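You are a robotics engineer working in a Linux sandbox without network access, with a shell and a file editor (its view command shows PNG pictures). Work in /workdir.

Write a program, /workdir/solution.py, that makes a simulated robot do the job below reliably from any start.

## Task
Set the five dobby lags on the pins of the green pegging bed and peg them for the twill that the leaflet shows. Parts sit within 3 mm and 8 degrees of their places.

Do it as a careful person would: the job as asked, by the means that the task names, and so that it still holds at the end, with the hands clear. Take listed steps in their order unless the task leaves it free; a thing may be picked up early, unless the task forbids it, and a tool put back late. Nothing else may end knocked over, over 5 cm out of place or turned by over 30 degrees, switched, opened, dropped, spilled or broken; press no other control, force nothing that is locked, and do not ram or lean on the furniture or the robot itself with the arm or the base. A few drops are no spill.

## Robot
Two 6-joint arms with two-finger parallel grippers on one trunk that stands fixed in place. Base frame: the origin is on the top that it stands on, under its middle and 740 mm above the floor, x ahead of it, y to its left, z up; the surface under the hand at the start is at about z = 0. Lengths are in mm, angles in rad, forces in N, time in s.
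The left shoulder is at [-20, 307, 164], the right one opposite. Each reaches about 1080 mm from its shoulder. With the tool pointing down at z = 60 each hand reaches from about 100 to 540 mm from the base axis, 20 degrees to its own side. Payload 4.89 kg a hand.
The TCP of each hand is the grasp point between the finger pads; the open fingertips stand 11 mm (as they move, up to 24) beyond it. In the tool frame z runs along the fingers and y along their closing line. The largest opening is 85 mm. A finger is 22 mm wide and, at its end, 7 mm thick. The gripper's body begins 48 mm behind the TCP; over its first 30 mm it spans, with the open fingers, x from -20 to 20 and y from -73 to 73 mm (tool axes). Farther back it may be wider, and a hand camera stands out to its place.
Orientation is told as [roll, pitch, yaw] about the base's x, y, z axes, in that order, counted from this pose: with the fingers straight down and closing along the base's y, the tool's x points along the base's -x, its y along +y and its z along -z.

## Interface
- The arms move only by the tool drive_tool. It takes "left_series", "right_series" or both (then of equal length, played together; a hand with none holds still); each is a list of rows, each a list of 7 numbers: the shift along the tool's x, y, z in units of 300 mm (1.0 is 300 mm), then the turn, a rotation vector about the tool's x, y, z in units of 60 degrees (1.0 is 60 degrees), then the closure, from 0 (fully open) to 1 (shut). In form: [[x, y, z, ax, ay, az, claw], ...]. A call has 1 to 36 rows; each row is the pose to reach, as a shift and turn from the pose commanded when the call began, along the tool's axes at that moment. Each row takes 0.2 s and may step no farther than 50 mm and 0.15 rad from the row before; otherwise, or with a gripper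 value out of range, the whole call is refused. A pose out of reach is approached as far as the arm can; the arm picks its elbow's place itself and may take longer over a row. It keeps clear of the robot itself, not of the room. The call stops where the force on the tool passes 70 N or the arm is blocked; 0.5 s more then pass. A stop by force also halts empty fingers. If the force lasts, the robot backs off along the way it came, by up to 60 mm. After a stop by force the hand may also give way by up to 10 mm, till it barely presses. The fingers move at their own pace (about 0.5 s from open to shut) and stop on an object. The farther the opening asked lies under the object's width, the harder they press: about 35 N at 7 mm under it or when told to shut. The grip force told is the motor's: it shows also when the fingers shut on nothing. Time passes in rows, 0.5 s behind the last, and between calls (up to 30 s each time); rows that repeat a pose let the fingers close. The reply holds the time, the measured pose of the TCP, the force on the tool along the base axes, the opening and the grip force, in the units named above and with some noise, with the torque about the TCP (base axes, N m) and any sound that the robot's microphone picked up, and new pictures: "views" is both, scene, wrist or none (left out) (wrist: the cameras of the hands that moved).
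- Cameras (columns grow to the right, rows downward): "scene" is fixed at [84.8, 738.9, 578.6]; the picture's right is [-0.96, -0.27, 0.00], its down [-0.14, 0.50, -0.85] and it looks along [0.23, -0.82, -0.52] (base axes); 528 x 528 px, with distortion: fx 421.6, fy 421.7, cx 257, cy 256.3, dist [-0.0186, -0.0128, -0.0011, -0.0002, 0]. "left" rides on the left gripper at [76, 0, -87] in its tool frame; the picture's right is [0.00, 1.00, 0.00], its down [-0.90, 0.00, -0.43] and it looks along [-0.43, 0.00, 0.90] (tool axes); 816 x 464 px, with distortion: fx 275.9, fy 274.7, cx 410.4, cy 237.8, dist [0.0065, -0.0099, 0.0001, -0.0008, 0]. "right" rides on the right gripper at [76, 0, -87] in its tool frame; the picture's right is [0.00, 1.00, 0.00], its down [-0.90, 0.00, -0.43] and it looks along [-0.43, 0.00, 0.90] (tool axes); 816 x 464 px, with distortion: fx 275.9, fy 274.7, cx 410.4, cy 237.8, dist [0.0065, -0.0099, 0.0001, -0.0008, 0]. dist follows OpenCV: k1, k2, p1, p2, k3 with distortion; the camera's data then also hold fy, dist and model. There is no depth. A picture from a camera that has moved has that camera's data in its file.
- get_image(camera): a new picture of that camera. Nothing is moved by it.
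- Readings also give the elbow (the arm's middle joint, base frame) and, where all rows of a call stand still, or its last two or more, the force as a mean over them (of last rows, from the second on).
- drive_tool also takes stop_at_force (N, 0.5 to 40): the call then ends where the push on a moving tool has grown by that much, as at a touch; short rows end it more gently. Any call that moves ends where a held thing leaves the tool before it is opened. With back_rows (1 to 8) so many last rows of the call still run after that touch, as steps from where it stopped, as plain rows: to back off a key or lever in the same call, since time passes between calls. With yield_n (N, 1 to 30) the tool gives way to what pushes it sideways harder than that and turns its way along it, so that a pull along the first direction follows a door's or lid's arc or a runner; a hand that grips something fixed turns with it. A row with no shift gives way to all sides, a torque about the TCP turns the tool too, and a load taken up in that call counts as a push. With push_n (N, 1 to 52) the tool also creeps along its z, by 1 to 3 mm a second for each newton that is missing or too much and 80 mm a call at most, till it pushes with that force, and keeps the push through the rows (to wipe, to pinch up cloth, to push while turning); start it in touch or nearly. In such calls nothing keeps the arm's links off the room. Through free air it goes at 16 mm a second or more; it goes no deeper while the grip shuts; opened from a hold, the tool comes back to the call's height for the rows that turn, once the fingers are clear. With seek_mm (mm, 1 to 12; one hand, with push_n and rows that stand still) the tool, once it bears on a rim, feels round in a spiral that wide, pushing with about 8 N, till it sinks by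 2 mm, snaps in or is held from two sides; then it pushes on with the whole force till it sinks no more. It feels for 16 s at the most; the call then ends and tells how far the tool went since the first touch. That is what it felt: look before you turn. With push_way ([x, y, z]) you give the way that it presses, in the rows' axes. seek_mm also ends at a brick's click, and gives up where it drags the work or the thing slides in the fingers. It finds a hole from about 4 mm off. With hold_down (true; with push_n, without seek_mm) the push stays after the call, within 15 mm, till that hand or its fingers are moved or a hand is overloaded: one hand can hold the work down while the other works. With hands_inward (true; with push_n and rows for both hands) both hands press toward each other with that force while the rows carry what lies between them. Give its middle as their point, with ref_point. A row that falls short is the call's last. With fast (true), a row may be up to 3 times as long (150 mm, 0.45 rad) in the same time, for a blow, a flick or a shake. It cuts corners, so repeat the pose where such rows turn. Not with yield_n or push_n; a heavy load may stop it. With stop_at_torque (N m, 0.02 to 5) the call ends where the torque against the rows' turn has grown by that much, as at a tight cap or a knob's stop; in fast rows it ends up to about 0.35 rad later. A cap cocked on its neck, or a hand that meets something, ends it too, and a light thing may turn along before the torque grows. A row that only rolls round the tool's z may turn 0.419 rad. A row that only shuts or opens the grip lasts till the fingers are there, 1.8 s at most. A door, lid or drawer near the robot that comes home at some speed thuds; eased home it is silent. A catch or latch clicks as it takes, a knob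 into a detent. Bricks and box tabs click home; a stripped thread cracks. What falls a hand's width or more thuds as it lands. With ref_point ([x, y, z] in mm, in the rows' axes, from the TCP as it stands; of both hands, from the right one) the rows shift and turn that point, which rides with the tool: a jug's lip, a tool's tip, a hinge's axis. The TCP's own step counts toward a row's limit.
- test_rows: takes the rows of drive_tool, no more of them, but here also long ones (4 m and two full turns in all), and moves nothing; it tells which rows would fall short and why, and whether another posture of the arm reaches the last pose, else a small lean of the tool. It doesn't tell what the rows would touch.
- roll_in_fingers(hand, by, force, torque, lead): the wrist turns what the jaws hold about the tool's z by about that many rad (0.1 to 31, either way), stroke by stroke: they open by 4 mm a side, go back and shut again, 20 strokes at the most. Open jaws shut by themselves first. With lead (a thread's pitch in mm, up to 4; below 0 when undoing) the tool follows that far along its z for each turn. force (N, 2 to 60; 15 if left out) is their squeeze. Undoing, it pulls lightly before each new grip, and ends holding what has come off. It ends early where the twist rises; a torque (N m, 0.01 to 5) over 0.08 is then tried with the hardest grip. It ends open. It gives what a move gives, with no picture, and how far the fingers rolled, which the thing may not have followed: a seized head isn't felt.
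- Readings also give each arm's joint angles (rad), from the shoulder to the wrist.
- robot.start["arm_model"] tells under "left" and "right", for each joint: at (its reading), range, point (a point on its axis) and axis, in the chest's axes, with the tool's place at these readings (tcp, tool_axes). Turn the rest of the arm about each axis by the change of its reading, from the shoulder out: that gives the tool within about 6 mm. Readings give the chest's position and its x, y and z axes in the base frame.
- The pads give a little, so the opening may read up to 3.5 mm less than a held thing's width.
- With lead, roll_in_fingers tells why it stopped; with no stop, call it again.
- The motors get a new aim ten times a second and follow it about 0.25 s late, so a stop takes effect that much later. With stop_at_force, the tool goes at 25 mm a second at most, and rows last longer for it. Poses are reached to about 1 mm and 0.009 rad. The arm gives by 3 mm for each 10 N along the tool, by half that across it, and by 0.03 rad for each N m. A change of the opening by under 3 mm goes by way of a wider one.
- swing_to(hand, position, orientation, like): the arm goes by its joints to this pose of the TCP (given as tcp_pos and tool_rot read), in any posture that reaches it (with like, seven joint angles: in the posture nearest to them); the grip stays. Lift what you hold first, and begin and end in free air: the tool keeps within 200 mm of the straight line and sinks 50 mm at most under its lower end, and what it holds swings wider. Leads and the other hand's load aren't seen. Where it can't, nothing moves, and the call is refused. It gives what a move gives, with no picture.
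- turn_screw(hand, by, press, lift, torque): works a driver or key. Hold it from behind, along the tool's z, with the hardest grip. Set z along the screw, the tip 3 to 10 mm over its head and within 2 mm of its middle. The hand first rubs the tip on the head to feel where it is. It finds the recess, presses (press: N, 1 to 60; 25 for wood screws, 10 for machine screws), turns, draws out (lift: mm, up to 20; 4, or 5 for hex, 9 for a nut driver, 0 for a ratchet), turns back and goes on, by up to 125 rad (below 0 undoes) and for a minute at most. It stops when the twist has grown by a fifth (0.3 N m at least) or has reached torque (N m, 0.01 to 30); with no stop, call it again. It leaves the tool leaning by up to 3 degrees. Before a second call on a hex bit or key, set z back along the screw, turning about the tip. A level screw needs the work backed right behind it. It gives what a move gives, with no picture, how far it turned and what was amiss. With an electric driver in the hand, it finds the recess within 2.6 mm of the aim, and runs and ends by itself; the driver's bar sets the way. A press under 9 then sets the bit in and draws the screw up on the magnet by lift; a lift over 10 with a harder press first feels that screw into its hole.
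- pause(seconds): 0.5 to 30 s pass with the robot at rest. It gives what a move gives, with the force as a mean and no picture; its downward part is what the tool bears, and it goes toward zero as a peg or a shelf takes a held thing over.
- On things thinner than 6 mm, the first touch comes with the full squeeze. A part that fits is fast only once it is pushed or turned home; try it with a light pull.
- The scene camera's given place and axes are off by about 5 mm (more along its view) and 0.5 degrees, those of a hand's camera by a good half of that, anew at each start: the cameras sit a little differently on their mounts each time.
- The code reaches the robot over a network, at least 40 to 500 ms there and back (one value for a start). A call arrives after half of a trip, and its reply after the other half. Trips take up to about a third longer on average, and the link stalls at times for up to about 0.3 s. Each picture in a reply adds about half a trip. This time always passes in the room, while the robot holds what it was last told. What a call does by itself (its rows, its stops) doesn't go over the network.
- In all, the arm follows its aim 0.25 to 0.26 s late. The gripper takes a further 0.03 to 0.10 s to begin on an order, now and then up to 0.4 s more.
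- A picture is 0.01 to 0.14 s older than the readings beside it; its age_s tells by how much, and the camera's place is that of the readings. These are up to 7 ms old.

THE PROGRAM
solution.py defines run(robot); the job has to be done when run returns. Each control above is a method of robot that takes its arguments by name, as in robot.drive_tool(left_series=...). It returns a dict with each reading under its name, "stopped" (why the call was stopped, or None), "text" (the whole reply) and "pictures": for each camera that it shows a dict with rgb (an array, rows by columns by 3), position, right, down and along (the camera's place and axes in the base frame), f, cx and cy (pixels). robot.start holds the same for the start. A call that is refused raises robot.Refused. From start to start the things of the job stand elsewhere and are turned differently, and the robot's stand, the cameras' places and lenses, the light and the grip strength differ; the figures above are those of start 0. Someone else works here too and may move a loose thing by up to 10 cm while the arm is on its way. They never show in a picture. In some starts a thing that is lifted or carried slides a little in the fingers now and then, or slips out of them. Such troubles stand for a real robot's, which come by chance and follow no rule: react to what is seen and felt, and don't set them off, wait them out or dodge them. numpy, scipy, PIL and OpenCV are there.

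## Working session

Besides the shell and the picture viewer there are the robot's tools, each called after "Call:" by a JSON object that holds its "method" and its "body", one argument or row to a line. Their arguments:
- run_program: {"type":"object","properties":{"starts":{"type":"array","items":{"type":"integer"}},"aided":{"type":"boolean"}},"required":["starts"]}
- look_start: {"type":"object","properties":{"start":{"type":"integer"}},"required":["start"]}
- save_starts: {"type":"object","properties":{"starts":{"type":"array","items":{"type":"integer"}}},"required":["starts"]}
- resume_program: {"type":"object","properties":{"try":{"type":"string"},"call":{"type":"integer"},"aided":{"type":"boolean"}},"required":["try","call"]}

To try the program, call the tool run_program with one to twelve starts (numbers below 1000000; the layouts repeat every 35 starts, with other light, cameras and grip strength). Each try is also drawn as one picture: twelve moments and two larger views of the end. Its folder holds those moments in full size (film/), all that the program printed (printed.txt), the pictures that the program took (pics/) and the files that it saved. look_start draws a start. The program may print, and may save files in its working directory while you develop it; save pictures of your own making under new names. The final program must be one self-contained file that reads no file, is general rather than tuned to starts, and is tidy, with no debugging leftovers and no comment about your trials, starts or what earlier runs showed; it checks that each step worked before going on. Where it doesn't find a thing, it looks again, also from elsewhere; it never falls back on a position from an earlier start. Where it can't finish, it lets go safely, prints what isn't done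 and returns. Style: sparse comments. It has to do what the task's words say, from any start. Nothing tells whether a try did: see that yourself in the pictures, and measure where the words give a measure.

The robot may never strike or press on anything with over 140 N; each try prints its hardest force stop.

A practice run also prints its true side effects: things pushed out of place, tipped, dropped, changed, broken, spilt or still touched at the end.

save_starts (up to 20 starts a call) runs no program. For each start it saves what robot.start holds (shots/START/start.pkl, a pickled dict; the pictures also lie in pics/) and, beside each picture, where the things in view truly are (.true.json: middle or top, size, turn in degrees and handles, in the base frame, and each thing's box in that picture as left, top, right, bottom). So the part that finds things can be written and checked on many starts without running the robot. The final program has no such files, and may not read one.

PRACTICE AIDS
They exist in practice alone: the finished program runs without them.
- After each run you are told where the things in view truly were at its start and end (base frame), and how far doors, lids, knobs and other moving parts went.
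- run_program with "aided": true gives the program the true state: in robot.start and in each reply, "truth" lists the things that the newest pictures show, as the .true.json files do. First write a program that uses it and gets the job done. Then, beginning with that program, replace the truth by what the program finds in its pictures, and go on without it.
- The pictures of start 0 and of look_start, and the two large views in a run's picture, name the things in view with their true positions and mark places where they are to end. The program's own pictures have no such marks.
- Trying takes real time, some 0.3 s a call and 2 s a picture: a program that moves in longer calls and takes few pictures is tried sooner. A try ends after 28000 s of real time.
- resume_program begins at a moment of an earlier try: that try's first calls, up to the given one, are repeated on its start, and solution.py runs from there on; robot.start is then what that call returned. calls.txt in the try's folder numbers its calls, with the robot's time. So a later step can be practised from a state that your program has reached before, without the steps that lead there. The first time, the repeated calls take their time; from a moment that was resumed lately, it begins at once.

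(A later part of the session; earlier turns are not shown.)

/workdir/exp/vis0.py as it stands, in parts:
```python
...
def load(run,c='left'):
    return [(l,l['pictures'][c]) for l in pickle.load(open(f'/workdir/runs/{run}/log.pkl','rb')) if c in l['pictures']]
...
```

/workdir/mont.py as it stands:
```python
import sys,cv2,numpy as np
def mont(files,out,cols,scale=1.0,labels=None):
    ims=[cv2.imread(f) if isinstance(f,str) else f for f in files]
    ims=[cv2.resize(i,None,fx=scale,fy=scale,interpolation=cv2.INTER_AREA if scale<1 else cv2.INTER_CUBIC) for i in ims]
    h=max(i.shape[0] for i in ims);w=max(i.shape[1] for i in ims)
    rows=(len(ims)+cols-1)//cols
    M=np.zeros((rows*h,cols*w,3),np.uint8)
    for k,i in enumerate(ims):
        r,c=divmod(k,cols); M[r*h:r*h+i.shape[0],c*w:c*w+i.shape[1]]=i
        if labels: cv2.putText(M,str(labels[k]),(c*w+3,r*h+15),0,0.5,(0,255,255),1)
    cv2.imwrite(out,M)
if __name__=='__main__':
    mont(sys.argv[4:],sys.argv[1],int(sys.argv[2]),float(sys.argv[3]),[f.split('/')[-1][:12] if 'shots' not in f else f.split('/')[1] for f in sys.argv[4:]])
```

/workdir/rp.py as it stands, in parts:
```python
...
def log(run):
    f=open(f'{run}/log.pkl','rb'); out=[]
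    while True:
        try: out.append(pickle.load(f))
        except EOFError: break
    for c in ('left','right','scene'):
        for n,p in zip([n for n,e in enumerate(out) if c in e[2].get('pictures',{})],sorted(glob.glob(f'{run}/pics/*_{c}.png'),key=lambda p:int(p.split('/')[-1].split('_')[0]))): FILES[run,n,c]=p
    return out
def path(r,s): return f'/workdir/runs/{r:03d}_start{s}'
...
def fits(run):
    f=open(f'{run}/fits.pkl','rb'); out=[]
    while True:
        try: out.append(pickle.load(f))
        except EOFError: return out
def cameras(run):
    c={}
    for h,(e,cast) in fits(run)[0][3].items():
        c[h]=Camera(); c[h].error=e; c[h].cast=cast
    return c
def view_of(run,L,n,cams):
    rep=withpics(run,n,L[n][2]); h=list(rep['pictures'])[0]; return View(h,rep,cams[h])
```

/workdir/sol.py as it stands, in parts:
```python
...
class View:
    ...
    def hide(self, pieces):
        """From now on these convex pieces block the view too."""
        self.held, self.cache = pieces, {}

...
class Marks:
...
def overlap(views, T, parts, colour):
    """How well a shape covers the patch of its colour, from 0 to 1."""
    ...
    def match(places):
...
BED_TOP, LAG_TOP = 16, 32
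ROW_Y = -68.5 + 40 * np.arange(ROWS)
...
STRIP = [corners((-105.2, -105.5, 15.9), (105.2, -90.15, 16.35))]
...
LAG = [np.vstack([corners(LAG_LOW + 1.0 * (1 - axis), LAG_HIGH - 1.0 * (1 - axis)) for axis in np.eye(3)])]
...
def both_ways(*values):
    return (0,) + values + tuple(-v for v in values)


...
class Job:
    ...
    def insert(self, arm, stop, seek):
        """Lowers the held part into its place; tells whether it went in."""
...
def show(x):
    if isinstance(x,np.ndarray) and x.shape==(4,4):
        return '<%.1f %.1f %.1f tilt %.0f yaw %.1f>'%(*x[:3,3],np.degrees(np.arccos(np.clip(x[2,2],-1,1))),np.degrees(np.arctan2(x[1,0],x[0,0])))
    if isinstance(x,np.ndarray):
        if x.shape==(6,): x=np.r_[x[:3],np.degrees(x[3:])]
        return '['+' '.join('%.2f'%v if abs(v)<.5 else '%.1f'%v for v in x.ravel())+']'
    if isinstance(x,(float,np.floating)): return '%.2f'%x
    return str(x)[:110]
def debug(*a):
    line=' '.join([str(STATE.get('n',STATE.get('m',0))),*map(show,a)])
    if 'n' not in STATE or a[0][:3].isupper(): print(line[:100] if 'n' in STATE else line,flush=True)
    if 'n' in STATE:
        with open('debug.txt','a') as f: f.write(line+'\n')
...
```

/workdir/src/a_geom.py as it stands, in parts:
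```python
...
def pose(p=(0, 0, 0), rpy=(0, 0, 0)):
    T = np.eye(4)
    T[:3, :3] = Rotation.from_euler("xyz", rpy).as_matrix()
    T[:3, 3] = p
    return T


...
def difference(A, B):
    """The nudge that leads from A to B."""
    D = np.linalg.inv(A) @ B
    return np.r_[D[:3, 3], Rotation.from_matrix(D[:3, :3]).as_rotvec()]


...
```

View /workdir/runs/021_start203/film.png

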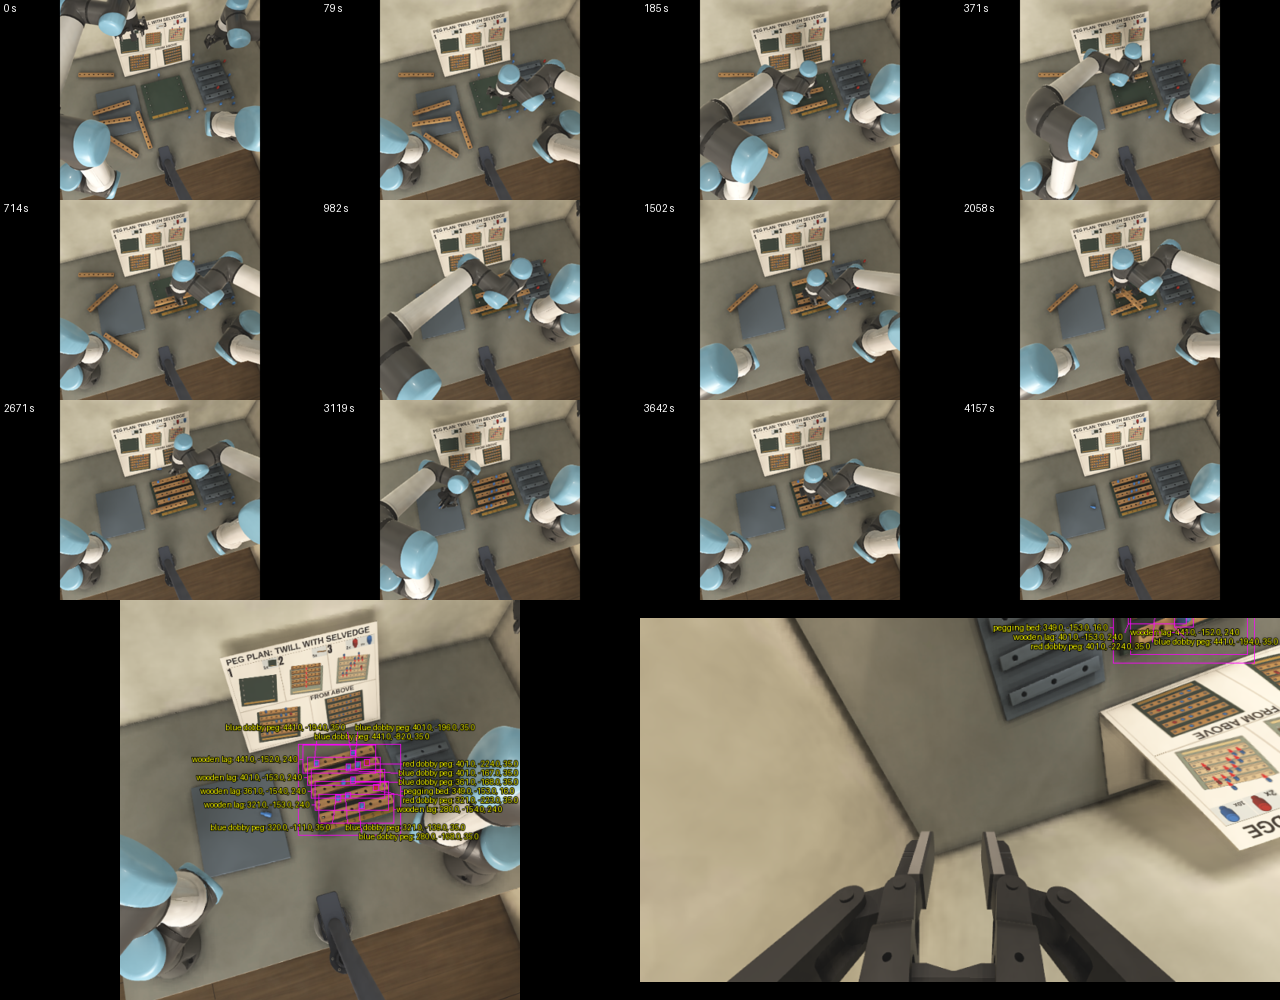

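```bash
cd /workdir && python3 - <<'EOF'
import sys; sys.path.insert(0,'/workdir')
from rp import *
run=path(21,203); L=log(run); last=None
for n,(a,k,r) in enumerate(L):
    t=[(t['centre'],t['yaw']) for t in r.get('truth',[]) if 'bed' in t['name']]
    if t and t!=last: print(n,round(r['time']),t); last=t
    if 'force on the tool passed' in (r.get('stopped') or '') or '70 N' in (r.get('stopped') or ''): print(n,r['stopped'])
print([n for n in range(40) if L[n][2].get('pictures')])
for s in (203,202,204,206):
    print(s,[(h,show(difference(np.eye(4),c.error))) for h,c in cameras(path(21,s)).items()])
EOF
grep -h calibration runs/0{19,21}*/debug.txt | awk '{print $3}' | sort -n | tr '\n' ' '
```

```text
0 0 [([345.0, -98.0, 16.0], -90.0)]
13 38 [([350.0, -153.0, 16.0], -90.0)]
364 833 [([349.0, -153.0, 16.0], -90.0)]
1588 stopped in row 1 (right hand): the force on the tool passed its limit at 70 N (the readings are from after the stop); the commanded pose is now the measured one
[0, 1, 2, 3, 4, 6, 7, 8, 9, 12, 13, 14, 15, 16, 19, 23, 24, 25, 26, 27, 28, 31, 32, 33, 34]
203 [('left', '[1.4 -3.1 0.30 -1.1 0.05 -0.30]'), ('right', '[1.1 -5.8 -0.7 -1.3 0.5 -0.33]'), ('scene', '[0.00 0.00 0.00 0.00 0.00 0.00]')]
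202 [('left', '[-1.2 2.3 -1.1 0.18 0.14 0.05]'), ('right', '[-3.7 -1.8 -5.2 -0.19 0.14 0.17]'), ('scene', '[0.00 0.00 0.00 0.00 0.00 0.00]')]
204 [('left', '[0.09 1.2 6.0 0.07 0.09 -0.28]'), ('right', '[1.0 0.41 -1.9 -0.36 0.06 0.27]'), ('scene', '[0.00 0.00 0.00 0.00 0.00 0.00]')]
206 [('left', '[0.49 0.38 2.3 0.12 -0.18 -0.06]'), ('right', '[-2.5 1.0 1.4 -0.26 0.30 0.25]'), ('scene', '[0.00 0.00 0.00 0.00 0.00 0.00]')]
0.20 0.22 0.68 0.91 0.93 0.93 0.95 0.96 0.97 0.97 0.98 0.98 0.98 0.98 0.98 0.98 0.98 0.99 0.99 0.99 0.99 0.99 1.00 1.00 1.00 1.00 
```

```bash
cd /workdir && cat > tmp/r21.py <<'EOF'
import sys,re; sys.path.insert(0,'/workdir')
from rp import *
import glob
res={k:[] for k in (0,14,30,45,56,80)}; cal={k:[] for k in res}
for run in sorted(glob.glob('runs/019*')+glob.glob('runs/021*')):
    run='/workdir/'+run
    L=log(run); beds={tuple(t['centre']) for e in L for t in e[2].get('truth',[]) if 'bed' in t['name']}
    if np.ptp(np.array(list(beds)),axis=0).max()>2: print('moved',run,beds); continue
    cams=cameras(run); bed=pickle.load(open(run+'/world.pkl','rb'))['bed']; F={}
    for n,c,T,_ in fits(run): F.setdefault(n,[]).append((c,T))
    rows=set()
    def lead(v,pieces,s):
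        c=[overlap([v],bed@pose((s+x,0,0)),pieces,'brass') for x in both_ways(28,56)]
        return max(c)-c[0],max(c)
    for l in open(run+'/debug.txt'):
        m=re.match(r'(\d+)\s+check lag (\d)',l)
        if m: rows.add(int(m[2])-1)
        m=re.match(r'(\d+) calibration',l)
        if m:
            for n in range(1,int(m[1])):
                if L[n][2].get('pictures'):
                    v=view_of(run,L,n,cams)
                    for s in cal: cal[s].append(lead(v,STRIP,s*(-1)**n))
        m=re.match(r'(\d+)\s+bed [01]',l)
        if m:
            n=int(m[1]); 
            if not L[n][2].get('pictures'): continue
            v=view_of(run,L,n,cams); c,T=F[n][0]
            v.hide((Lag if c=='wood' else Peg)(c,T).pieces)
            pieces=STRIP+[LAG[0]+(0,ROW_Y[r],LAG_TOP) for r in rows]
            for s in res: res[s].append(lead(v,pieces,s*(-1)**n))
            if res[0][-1][0]>0.01: print(run[-8:],n,rows,res[0][-1])
for name,R in (('hover',res),('calib',cal)):
  for s,a in R.items():
    a=np.array(a); print(name,s,len(a),np.percentile(a[:,0],[0,1,5,25,50,95,99,100]).round(3),'alarm',(a[:,0]>0.02).mean().round(3),'cover',np.percentile(a[:,1],[0,5,50]).round(2))
EOF
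python3 tmp/r21.py; awk '$1>=1570 && $1<=1605' runs/021_start203/debug.txt | cut -c1-150
```

```text
moved /workdir/runs/019_start195 {(304.0, -19.0, 16.0), (336.0, -25.0, 16.0), (239.0, -8.0, 16.0)}
start194 281 {0, 1, 2, 3, 4} (np.float32(0.122003734), np.float32(0.74883956))
start202 296 {0, 1, 2, 3, 4} (np.float32(0.1539774), np.float32(0.5539278))
moved /workdir/runs/021_start203 {(350.0, -153.0, 16.0), (349.0, -153.0, 16.0), (345.0, -98.0, 16.0)}
moved /workdir/runs/021_start233 {(288.0, -58.0, 16.0), (363.0, -60.0, 16.0)}
hover 0 365 [0.    0.    0.    0.    0.    0.    0.    0.154] alarm 0.005 cover [0.55 0.75 0.85]
hover 14 365 [0.    0.    0.    0.    0.003 0.103 0.118 0.149] alarm 0.375 cover [0.54 0.72 0.82]
hover 30 365 [0.    0.006 0.01  0.033 0.067 0.22  0.24  0.285] alarm 0.852 cover [0.56 0.75 0.84]
hover 45 365 [0.    0.    0.004 0.023 0.064 0.278 0.324 0.391] alarm 0.77 cover [0.51 0.71 0.82]
hover 56 365 [0.004 0.009 0.023 0.058 0.114 0.36  0.406 0.482] alarm 0.964 cover [0.45 0.75 0.85]
hover 80 365 [0.    0.    0.004 0.022 0.071 0.263 0.294 0.356] alarm 0.778 cover [0.49 0.63 0.77]
calib 0 420 [0.    0.    0.    0.    0.    0.    0.036 0.11 ] alarm 0.017 cover [0.   0.   0.94]
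calib 14 420 [0.    0.    0.    0.    0.    0.061 0.136 0.368] alarm 0.243 cover [0.   0.   0.89]
calib 30 420 [0.    0.    0.    0.028 0.094 0.168 0.381 0.864] alarm 0.774 cover [0.   0.   0.92]
calib 45 420 [0.    0.    0.    0.016 0.102 0.203 0.372 0.736] alarm 0.743 cover [0.   0.   0.89]
calib 56 420 [0.    0.    0.    0.053 0.175 0.296 0.594 0.926] alarm 0.812 cover [0.   0.   0.94]
calib 80 420 [0.    0.    0.    0.02  0.161 0.264 0.281 0.65 ] alarm 0.757 cover [0.   0.   0.83]
1571   check lag 1 TRUE [-1.6 0.33 0.00] tilt 0
1571   sits [-0.10 -0.07 1.1 -0.00 -0.31 0.00] [0.9 0.8 0.9]
1573   bed again 0.74 [0.05 -0.10 0.00 0.00 0.00 0.7]
1573   check lag 1 TRUE [-2.5 0.45 0.00] tilt 0
1573   sits [-0.02 0.07 1.2 -0.00 -1.7 -0.00] [0.8 0.7 0.7]
1575   sits [-1.1 0.04 1.5 -0.00 -0.50 -0.00] [0.9 0.8 0.7]
1575   closer True
1575   check lag 2 TRUE [-3.3 0.46 0.00] tilt 0
1575   sits [-0.45 0.26 1.3 -0.00 -1.8 -0.00] [0.9 0.8 0.8]
1577   sits [-1.5 0.25 1.9 -0.00 -0.8 -0.00] [0.9 0.8 0.7]
1577   closer False
1577 TROUBLE lag 2 does not sit None
1583 inspect wood <319.8 -153.9 30.8 tilt 5 yaw 89.3> 0.72
1583 take right 4.05 32 24 <319.2 -197.3 51.3 tilt 175 yaw 89.3> lag 2
1584   hover 0.74 [1.6 0.03 -0.07]
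1587   down 1.40 [-0.20 0.40 0.10] [0.09 -0.03 -1.4 -0.16 -0.12 0.24]
1588   shut 0.10 [-0.5 -0.30 1.8]
1589 TROUBLE the fingers did not shut on it None
1595 inspect wood <320.6 -154.0 30.8 tilt 5 yaw 89.1> 0.71
1595 take right 4.81 32 24 <319.9 -197.3 51.6 tilt 175 yaw -90.9> lag 2
1597   hover 0.69 [0.5 -0.7 0.08]
1601   down -0.29 [0.30 0.30 -0.6] [1.2 -0.30 0.40 -0.07 -0.03 0.15]
1602   shut 24.00 [0.9 -0.6 0.30]
1603 TROUBLE it slipped from the fingers stopped in row 7 (right hand): the held thing left the tool; the commanded pose is now the measured one
```

```bash
cd /workdir && wc -l src/*.py && cat src/p_job.py
```

```text
  236 src/a_geom.py
  336 src/b_view.py
   82 src/c_leaflet.py
   53 src/d_bed.py
  208 src/e_things.py
  226 src/f_parts.py
  319 src/m_motion.py
  253 src/n_plan.py
  427 src/p_job.py
 2140 total


# ---------------------------------------------------------------- looking round

SURVEY = [(470, 400, 280, 0.15), (370, 380, 250, 0.45), (270, 130, 250, 0.45), (430, 110, 270, 0.1)]
STRIP_VIEWS = [(0, (40, 0, 80)), (0.45, (20, 0, 70)), (0, (50, 30, 140)),
               (-0.35, (60, 0, 90)), (0, (40, -30, 80)), (0.45, (20, 0, 70))]
WIDE = [(30, -80, 210), (30, 80, 210)]
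ALL_ROUND = np.arange(12) * np.pi / 6
CAMERA = np.array([76.0, 0, -87])


class Eyes:
    """Takes the hand cameras to where they see what is needed."""

    def __init__(self, bot, bench):
        self.bot, self.bench = bot, bench
        self.random = np.random.default_rng(1)

    def first_of(self, arm, poses):
        """A view from the first of the poses that the arm gets to, as a list of one or none."""
        for goal in poses[arm.spare(poses, load=arm.load) > 0][:3]:
            with suppress(Trouble):
                return [arm.travel(goal, look=True)]
        return []

    def hidden(self, poses, target):
        eyes = apply(poses, [CAMERA])
        behind = (segment_distance(eyes, target, POSTS, POSTS + np.outer((164, 164, 100), Z)) < (68, 68, 50)).any(1)
        share = np.linspace(0.1, 1, 10)[:, None]
        return behind | (self.bot.room[0].distance(eyes * share + target * (1 - share)) < 0).any(1)

    def look_at(self, target, spots, yaws=ALL_ROUND, arms=None, whim=0.0):
        """Views in which the target lies at each of the spots of the tool frame."""
        lean, yaw, scale = combinations(both_ways(0.3, 0.55), yaws, (1, 1.5, 2.2))
        turns = tool_turns(lean, yaw) @ pose((0, 0, TIP))
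        poses = np.stack([shifted(turns, target - apply(turns, np.outer(scale, spot)[:, None])[:, 0])
                          for spot in spots], 1)
        flat, options = poses.reshape(-1, 4, 4), []
        for arm in arms or self.bot.arms.values():
            spare = arm.spare(flat, load=arm.load).reshape(len(yaw), -1).min(1)
            each = 5 * self.hidden(flat, target) + arm.dislike(flat) + 0.06 * arm.effort(flat)
            costs = (each.reshape(len(yaw), -1).sum(1) + 2.5 * np.abs(lean) + 4 * (scale - 1)
                     + whim * self.random.random(len(yaw)))
            options += [(costs[k], arm, poses[k]) for k in np.flatnonzero(spare > 0)]
        options = ((arm, poses) for _, arm, poses in sorted(options, key=lambda option: option[0])
                   if arm.spare(poses, load=arm.load, other=arm.other.parked_links()).min() > 0)
        for arm, poses in islice(options, 4):
            with suppress(Trouble):
                poses = poses[np.argsort(arm.effort(poses))]
                return [arm.travel(T, poses, look=True) for T in poses]
        raise Trouble("no view of it can be had")

    def find_leaflet(self):
        views = [self.bot.view(name, self.bot.robot.start) for name in self.bot.cameras]
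        for attempt in range(3):
            leaflet, score = find_leaflet(views)
            if score > 0.45:
                return leaflet
            for hand, arm in self.bot.arms.items():
                views += self.first_of(arm, np.array([
                    tool_pose((x, SIDE[hand] * (90 + 70 * attempt), 420), (0, -0.1, 0)) for x in (350, 300, 400)]))
                arm.park()
            views.append(self.bot.view("scene"))
        raise Trouble("the leaflet was not found")

    def survey(self, shift):
        views = []
        for hand in HANDS[::-1]:
            arm = self.bot.arms[hand]
            for x, y, z, lean in SURVEY:
                views += self.first_of(arm, np.array([
                    tool_pose((x + dx - shift, SIDE[hand] * (y - dy), z + shift), (0, lean, 0))
                    for dy in range(0, 161, 40) for dx in both_ways(30)]))
            arm.park()
        return views

    def strip_views(self, bed):
        views = []
        for arm in self.bot.arms.values():
            for k, (lean, spot) in enumerate(STRIP_VIEWS):
                yaws, leans = combinations(k - 2.5 + np.array(both_ways(0.2, 0.4)), (lean, lean / 2, 0))
                turns = tool_turns(leans, yaws) @ pose((0, 0, TIP))
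                views += self.first_of(arm, shifted(turns, apply(bed, STRIP[0]).mean(0) - apply(turns, [spot])[:, 0]))
            arm.park()
        return views

    def read_plan(self, leaflet):
        for x, y, z in ((-70, -100, 170), (-70, -100, 200), (-100, -70, 190), (-50, -120, 230), (-120, -110, 160)):
            for arm in self.bot.arms.values():
                for view in self.first_of(arm, (leaflet @ tool_pose((x, y, z), (0, -0.7, 0)))[None]):
                    plan = read_plan(view, leaflet)
                    if plan:
                        return plan
        raise Trouble("the leaflet could not be read")

    def get_bearings(self):
        """Finds the fixed things, the errors of the cameras, the loose parts and the plan."""
        bot, bench = self.bot, self.bench
        leaflet = self.find_leaflet()
        bot.room = room_solids(leaflet)
        for shift in (0, 40, 80):
            views = self.survey(shift)
            balance(views, bed_area(leaflet))
            bed = find_bed(views, bed_area(leaflet))
            if bed is not None:
                bench.bed, fits = calibrate(self.strip_views(bed) + views, bed)
                debug("calibration", fits, bench.bed)  # DEBUG
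                if fits > 0.5:
                    break
        else:
            raise Trouble("the bed was not found")
        leaflet = find_leaflet(views, leaflet)[0]
        bot.room = room_solids(leaflet, find_side_wall(views, leaflet))
        bench.area = bed_area(leaflet)
        bench.rack = find_rack(views, bench.area)
        bench.board = find_board(views, bench.area, bench.rack)
        bench.places += [Place(Peg, colour, (HOLE_X[hole], ROW_Y[row], LAG_TOP),
                               f"the {colour} peg in hole {hole} of lag {row + 1}")
                         for (row, hole), colour in self.read_plan(leaflet).items()]
        bench.notice(views, bench.area)
        remember(leaflet, bot.room, bench)  # DEBUG
        debug("found", len(bench.loose), bench.rack, bench.board)  # DEBUG

    def look_round(self, point, whim=0.0):
        point = np.r_[point[:2], 15]
        views = self.look_at(point, WIDE, whim=whim)
        self.bench.notice(views, self.bench.area.around(point, 230))

    def search(self, near, enough):
        """Looks at the bench piece by piece, beginning near a point, till enough() holds."""
        area = self.bench.area
        points = area.grid(170, 15).reshape(-1, 3) + np.r_[self.random.uniform(30, 110, 2), 0]
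        for point in sorted(points[area.holds(points)], key=lambda point: norm(point - near)):
            if not enough() and all(solid.distance(point) > 0 for solid in self.bot.room):
                with suppress(Trouble):
                    self.look_round(point, whim=2)

    def inspect(self, part):
        """The part as close views show it, with its neighbours."""
        bench = self.bench
        views = self.look_at(part.middle, part.spots, part.look_yaws(), whim=min(part.tries - 1, 2) * 1.5)
        if bench.rack is not None:
            rack, fits = fit_rack(views, bench.rack, (4, 3))
            bench.rack = rack if fits > 0.6 else bench.rack
        bench.loose.remove(part)
        if isinstance(part, Peg):
            seen = nearest(bench.notice(views, bench.area.around(part.middle, 75), (Peg,)), part, 25)
        else:
            fits, T = fit_lag(views, part.T)
            seen = part.at(T) if fits > 0.7 else None
        if seen is None:
            raise Trouble("it is no longer there")
        seen.tries = part.tries
        bench.enter(seen)
        debug("inspect", seen.colour, seen.T, seen.cover(views))  # DEBUG
        return seen

    def verify(self, place, views):
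        """Keeps the place as filled only if the views, or else closer ones, show its part sitting there."""
        part = self.bench.seat(place)
        debug("  check", place.name, truth_of(self.bot, part))  # DEBUG
        if not self.bench.shows_seated(place, views):
            place.filled = self.bench.shows_seated(place, self.look_at(part.middle, part.spots, part.look_yaws()))
            debug("  closer", place.filled)  # DEBUG
        if not place.filled:
            raise Trouble(f"{place.name} does not sit")

    def bed_marks(self, views):
        """Marks that tell where the bed is: its strip, and the open holes of the lags on it."""
        filled = [p.at for p in self.bench.places if p.filled]
        centres = [(x, y, LAG_TOP - 1.3) for x, y in product(HOLE_X[1:-1], ROW_Y)
                   if (0, y, LAG_TOP) in filled and (x, y, LAG_TOP) not in filled]
        return lambda T, reach: [marks for v in views for marks in (
            edges(v, T, STRIP, "brass", reach, 8), holes(v, T, np.reshape(centres, (-1, 3)), reach))]

    def bed_is_still(self, view):
        bed = self.bench.bed
        if sum(marks.sought for marks in self.bed_marks([view])(bed, 3)) < 16:
            return True
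        seen, fits = refine(bed, self.bed_marks([view]), (5, 3, 2), (2, 2, 0, 0, 0, 0.01))
        debug("  bed", fits, difference(bed, seen))  # DEBUG
        return fits > 0.25 and norm(apply(seen, PINS) - apply(bed, PINS)).max() < 2

    def find_bed_again(self, arms=None):
        bench = self.bench
        for whim in (0, 3, 3):
            views = self.look_at(bench.bed[:3, 3], WIDE, arms=arms, whim=whim)
            guesses = (lambda: bench.bed, lambda: find_bed(views, bench.area.around(bench.bed[:3, 3], 330)))
            for guess in filter(lambda T: T is not None, (make() for make in guesses)):
                bed, fits = refine(guess, self.bed_marks(views), (8, 5, 3, 2), (5, 5, 0, 0, 0, 0.03))
                debug("  bed again", fits, difference(bench.bed, bed))  # DEBUG
                if fits > 0.5:
                    bench.bed = bed
                    return views
        raise Trouble("the bed was not found again")


# ---------------------------------------------------------------- the work

class Job:
    def __init__(self, robot):
        self.bot, self.bench = Bot(robot), Bench()
        self.eyes = Eyes(self.bot, self.bench)
        self.arms = list(self.bot.arms.values())
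        self.last_seen = np.array([350.0, 0, 0])

    def take(self, part, grasp):
        arm = grasp.arm
        debug("take", arm.hand, grasp.cost, grasp.opening, grasp.width, grasp.T, grasp.place and grasp.place.name)  # DEBUG
        arm.claw = 1 - grasp.opening / 85
        view = arm.travel(above(grasp.T), [grasp.T], look=True)
        seen = part.refit([view], (6, 3, 2), np.r_[2 - 1.5 * np.abs(part.T[2, :3]), 0, 0, 0])
        debug("  hover", seen.cover([view]), difference(part.T, seen.T)[:3])  # DEBUG
        if view.sample(view.free(), part.middle) > 0.99 and (
                seen.cover([view]) < 0.45 or norm(seen.middle - part.middle) > 3):
            raise Trouble("it has moved")
        self.lower(arm, grasp.T)
        if arm.force[2] > 2.5:
            arm.slide(shifted(arm.pose, 0.8 * Z))
        arm.grip(0)
        debug("  shut", arm.opening, arm.force)  # DEBUG
        if not 6 < arm.opening < grasp.width + 5:
            arm.failures.append(above(grasp.T))
            arm.grip(grasp.opening)
            raise Trouble("the fingers did not shut on it")
        self.bench.loose.remove(part)
        arm.load = part.seen_from(arm.pose).gripped()
        if part.way_out().any():
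            debug("OUT", part.way_out())  # DEBUG
            arm.feel(shifted(arm.aim, part.way_out() + 1.5 * Z), 8)

    def lower(self, arm, goal):
        arm.settle(above(goal))
        short = arm.feel(goal, 5)
        debug("  down", short, arm.force, difference(goal, arm.pose))  # DEBUG
        if short > 3:
            arm.failures.append(above(goal))
            raise Trouble("the fingers met something")

    def push(self, part):
        """Pushes a part that the fingers cannot get round; where it ends has to be seen."""
        plan = choose_push(self.bench, part, self.arms, self.bench.solids(without=part)) if part.tries > 2 else None
        if plan is None:
            raise Trouble("there is no room to take it")
        start, shift = plan
        debug("PUSH", start.arm.hand, start.opening, start.T, shift)  # DEBUG
        start.arm.claw = 1 - start.opening / 85
        start.arm.travel(above(start.T), [start.T, shifted(start.T, shift)])
        self.lower(start.arm, start.T)
        short = start.arm.feel(shifted(start.T, shift), 12)
        debug("  pushed", short, start.arm.force)  # DEBUG
        start.arm.slide(shifted(start.arm.aim, -3 * unit(shift)))
        start.arm.rise()
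        self.last_seen = part.middle + shift - short * unit(shift)
        self.eyes.look_round(self.last_seen)

    def holds_well(self, arm, view):
        """Whether it is known how the part lies in the fingers; follows a slide that can be measured."""
        if arm.opening < 5:
            raise Trouble("it slipped from the fingers")
        if view is None:
            raise Trouble("it caught on something")
        before = arm.load.at(view.tool @ arm.load.T)
        seen = before.followed(view, [p for p in self.bench.seated() + self.bench.loose if p.colour == before.colour])
        debug("  load", arm.opening, seen and difference(before.T, seen.T)[[0, 2, 4]], truth_of(self.bot, before))  # DEBUG
        if seen not in (before, None):
            arm.load = seen.seen_from(view.tool).gripped()
            arm.rise()
        view.hide(before.pieces)
        return seen is not None and abs(arm.opening - before.width) < 1.5

    def aim_at_place(self, arm):
        """Brings the held part over an open place, till neither it nor the bed is seen to shift."""
        bed_found = False
        for _ in range(5):
            load = arm.load
            stop = way_in(self.bench, arm, load, self.bench.open_places(load), self.bench.solids())
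            if stop is None:
                break
            try:
                view = arm.travel(above(stop.T, load), [stop.T], look=True)
            except Trouble:
                if arm.opening < 5:
                    raise
                continue
            if not self.holds_well(arm, view):
                break
            if not bed_found and not self.eyes.bed_is_still(view):
                self.eyes.find_bed_again([arm])
                bed_found = True
            elif arm.load is load:
                return stop
        return None

    def insert(self, arm, stop, seek):
        """Lowers the held part into its place; tells whether it went in."""
        depth = arm.load.depth
        near = shifted(stop.T, (depth + 4) * Z)
        if arm.feel(near, 5, step=5) < 2:
            arm.settle(near)
            debug("  near", difference(near, arm.pose))  # DEBUG
            arm.feel(shifted(stop.T, -2 * Z), 10, step=3)
        debug("  in", stop.place.name, stop.cost, (arm.pose - stop.T)[:3, 3], arm.force, self.bot.reply["stopped"])  # DEBUG
        if seek and 7 < (arm.pose - stop.T)[2, 3] < depth + 3:
            arm.drive(np.array([arm.aim] * 3), push_n=12, seek_mm=5, push_way=(-arm.aim[2, :3]).tolist())
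            debug("  seek", (arm.pose - stop.T)[:3, 3], arm.force, self.bot.reply["stopped"])  # DEBUG
        return norm((arm.pose - stop.T)[:3, 3]) < 8 and arm.opening > 5

    def let_go(self, arm, opening):
        arm.slide(shifted(arm.aim, Z * max((arm.pose - arm.aim)[2, 3], 0)))
        arm.grip(opening)
        arm.load = None

    def set_in_place(self, arm):
        for attempt in range(3):
            stop = self.aim_at_place(arm)
            if stop is None:
                return False
            if self.insert(arm, stop, seek=attempt > 0):
                self.let_go(arm, stop.opening)
                stop.place.filled = True
                self.last_seen = arm.pose[:3, 3]
                self.eyes.verify(stop.place, list(filter(None, [arm.rise(look=True)])))
                return True
            arm.rise()
        return False

    def lay_aside(self, arm):
        stop = choose_spot(self.bench, arm, round(arm.opening), self.arms)
        if stop is None:
            raise Trouble("there is no spot to lay it down")
        debug("aside", stop.T)  # DEBUG
        arm.travel(above(stop.T, arm.load), [stop.T])
        arm.feel(shifted(stop.T, -2 * Z), 3, step=3)
        part = arm.load.at(arm.pose @ arm.load.T)
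        self.let_go(arm, stop.opening)
        self.bench.loose.append(part.at_rest(self.bench.floor(part.middle)))
        self.last_seen = part.middle
        arm.rise()

    def bring(self, part):
        """Takes the part a step toward its place."""
        self.last_seen = part.middle
        part = self.eyes.inspect(part)
        if part not in self.bench.loose:
            return
        grasp = choose_grasp(self.bench, part, self.arms, self.bench.solids(without=part))
        if grasp is None:
            return self.push(part)
        arm = grasp.arm
        self.take(part, grasp)
        if not (self.holds_well(arm, arm.rise(look=True)) and grasp.place and self.set_in_place(arm)):
            self.lay_aside(arm)

    def free_hands(self):
        """Lays down what is held, and lifts the hands."""
        for arm in self.arms:
            for _ in range(3):
                if arm.load is not None and arm.opening > 5:
                    arm.rise()
                    with suppress(Trouble):
                        self.lay_aside(arm)
            if arm.load is not None:
                self.last_seen = arm.pose[:3, 3]
                if arm.opening > 5:
                    arm.feel(shifted(arm.aim, -Z * arm.aim[2, 3]), 3)
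                self.let_go(arm, arm.opening + 8)
            arm.rise()

    def next_part(self):
        """First what lies in the way; then lags that no other lies on; then pegs, the standing ones first."""
        bench = self.bench

        def order(part):
            covered = any(p.middle[2] > part.middle[2] + 3 and segment_distance(*p.core, *part.core) < 22
                          for p in bench.loose if isinstance(p, Lag))
            return (part.tries // 2, not bench.in_the_way(part), covered, part.T[2, 2] < 0.9,
                    -round(part.T[2, 3] / 6), norm(part.middle - self.last_seen))

        return min((p for p in bench.loose if p.tries < 8 and (bench.open_places(p) or bench.in_the_way(p))),
                   key=order, default=None)

    def check_all(self):
        self.last_seen = self.bench.bed[:3, 3]
        views = self.eyes.find_bed_again()
        for place in self.bench.places:
            self.eyes.verify(place, views)

    def work(self):
        self.eyes.get_bearings()
        vain_searches = 0
        for _ in range(80):
            part = self.next_part()
            try:
                if all(place.filled for place in self.bench.places):
                    return self.check_all()
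                if part is not None:
                    part.tries += 1
                    self.bring(part)
                elif vain_searches < 2:
                    debug("SEARCH")  # DEBUG
                    self.eyes.search(self.last_seen, self.next_part)
                    vain_searches += self.next_part() is None
                else:
                    break
            except (Trouble, self.bot.robot.Refused) as trouble:
                debug("TROUBLE", trouble, self.bot.reply["stopped"])  # DEBUG
                self.free_hands()
                with suppress(Trouble):
                    self.eyes.look_round(self.last_seen)
        raise Trouble("not every part could be found, set and checked")


def run(robot):
    robot = logged(robot)  # DEBUG
    job = Job(robot)
    try:
        job.work()
    except (Trouble, robot.Refused) as trouble:
        print("Stopped:", trouble)
    with suppress(Trouble, robot.Refused):
        job.free_hands()
        for arm in job.arms:
            arm.park()
    missing = [place.name for place in job.bench.places if not place.filled]
    print("Not done: " + ", ".join(missing) if missing else "The lags are set and pegged.")
```

```bash
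cd /workdir && cat src/d_bed.py && cat tmp/r21.py && cat tmp/edit.py && cat build.py
```

```text
# ---------------------------------------------------------------- the bed
# Its frame lies on the bench, with x along the lags and the numbered strip toward -y.

ROWS, HOLES = 5, 8
BED_TOP, LAG_TOP = 16, 32
ROW_Y = -68.5 + 40 * np.arange(ROWS)
HOLE_X = 28 * (np.arange(HOLES) - 3.5)
STRIP = [corners((-105.2, -105.5, 15.9), (105.2, -90.15, 16.35))]
BED = [corners((-121, -108.5, 1), (121, 110, 15.5))]
PINS = np.array(list(product(HOLE_X[[0, -1]], ROW_Y, [BED_TOP])))


def bed_area(leaflet):
    x, y = leaflet[:2, 3]
    return Area(leaflet, (max(x - 580, -25), y - 680), (x + 215, y + 640))


def fit_bed(views, bed, reaches, spread=(10, 10, 0, 0, 0, 0.05)):
    return refine(bed, lambda T, reach: [edges(v, T, STRIP, "brass", reach, 4) for v in views], reaches, spread)


def find_bed(views, area):
    green, wood = (area.fuse(views, colour, 4, BED_TOP)[0] for colour in ("green", "wood"))
    score, bed = next(area.matches(
        4, 0, 196, np.radians(np.arange(0, 360, 4)),
        (green, lambda x, y: mean_over(patch(x, y, 120, 108)) - rim(x, y, 126, 114, 16)),
        (wood, lambda x, y: 0.6 * mean_over(patch(x, y + 98, 103, 6)) - 0.3 * mean_over(patch(x, y + 85, 103, 3)))))
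    bed, fits = fit_bed(views, bed, (8, 4, 3))
    return bed if score > 0.6 and fits > 0.15 else None


def calibrate(views, bed):
    """Finds the bed and the errors of the cameras on their mounts together, from the strip."""
    cameras = list(dict.fromkeys(v.camera for v in views))
    before = [camera.error for camera in cameras]
    spread = (10, 10, 0, 0, 0, 0.05) + (2, 2, 2, 0.005, 0.005, 0.005) * len(cameras)
    x = np.zeros(len(spread))

    def errors(x):
        return {c: error @ nudge(d) for c, error, d in zip(cameras, before, x[6:].reshape(-1, 6))}

    def misses(x):
        T, error = bed @ nudge(x[:6]), errors(x)
        return np.concatenate([m.misses(T, m.view.given @ error[m.view.camera]) for m in marks])

    for reach in (12, 8, 4, 2, 2):
        marks = [edges(v, bed @ nudge(x[:6]), STRIP, "brass", reach, 3) for v in views]
        x = adjust(misses, x, spread, reach / 4)
        for camera, error in errors(x).items():
            camera.error = error
    return bed @ nudge(x[:6]), (np.abs(misses(x)) < 1).sum() / (sum(m.sought for m in marks) + 1)
import sys,re; sys.path.insert(0,'/workdir')
from rp import *
import glob
res={k:[] for k in (0,14,30,45,56,80)}; cal={k:[] for k in res}
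for run in sorted(glob.glob('runs/019*')+glob.glob('runs/021*')):
    run='/workdir/'+run
    L=log(run); beds={tuple(t['centre']) for e in L for t in e[2].get('truth',[]) if 'bed' in t['name']}
    if np.ptp(np.array(list(beds)),axis=0).max()>2: print('moved',run,beds); continue
    cams=cameras(run); bed=pickle.load(open(run+'/world.pkl','rb'))['bed']; F={}
    for n,c,T,_ in fits(run): F.setdefault(n,[]).append((c,T))
    rows=set()
    def lead(v,pieces,s):
        c=[overlap([v],bed@pose((s+x,0,0)),pieces,'brass') for x in both_ways(28,56)]
        return max(c)-c[0],max(c)
    for l in open(run+'/debug.txt'):
        m=re.match(r'(\d+)\s+check lag (\d)',l)
        if m: rows.add(int(m[2])-1)
        m=re.match(r'(\d+) calibration',l)
        if m:
            for n in range(1,int(m[1])):
                if L[n][2].get('pictures'):
                    v=view_of(run,L,n,cams)
                    for s in cal: cal[s].append(lead(v,STRIP,s*(-1)**n))
        m=re.match(r'(\d+)\s+bed [01]',l)
        if m:
            n=int(m[1]); 
            if not L[n][2].get('pictures'): continue
            v=view_of(run,L,n,cams); c,T=F[n][0]
            v.hide((Lag if c=='wood' else Peg)(c,T).pieces)
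            pieces=STRIP+[LAG[0]+(0,ROW_Y[r],LAG_TOP) for r in rows]
            for s in res: res[s].append(lead(v,pieces,s*(-1)**n))
            if res[0][-1][0]>0.01: print(run[-8:],n,rows,res[0][-1])
for name,R in (('hover',res),('calib',cal)):
  for s,a in R.items():
    a=np.array(a); print(name,s,len(a),np.percentile(a[:,0],[0,1,5,25,50,95,99,100]).round(3),'alarm',(a[:,0]>0.02).mean().round(3),'cover',np.percentile(a[:,1],[0,5,50]).round(2))
def edit(path,*pairs):
    s=open(path).read()
    for a,b in pairs:
        if isinstance(a,tuple):
            i=s.index(a[0]); j=s.index(a[1],i) if a[1] else len(s); s=s[:i]+b+s[j:]
        else:
            assert s.count(a)==1,(path,a,s.count(a)); s=s.replace(a,b)
    open(path,'w').write(s)
import glob,sys
src=''.join(open(f).read() for f in sorted(glob.glob('/workdir/src/*.py')))
dev=src+'\n\n'+open('/workdir/exp/log.py').read()
open('/workdir/sol.py','w').write(dev)
if sys.argv[1:]==['final']:
    open('/workdir/solution.py','w').write(''.join(l for l in src.splitlines(True) if '# DEBUG' not in l))
elif sys.argv[1:]:
    open('/workdir/solution.py','w').write(dev+''.join('\n\n'+open(f).read() for f in sys.argv[1:] if f!='dev'))
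```

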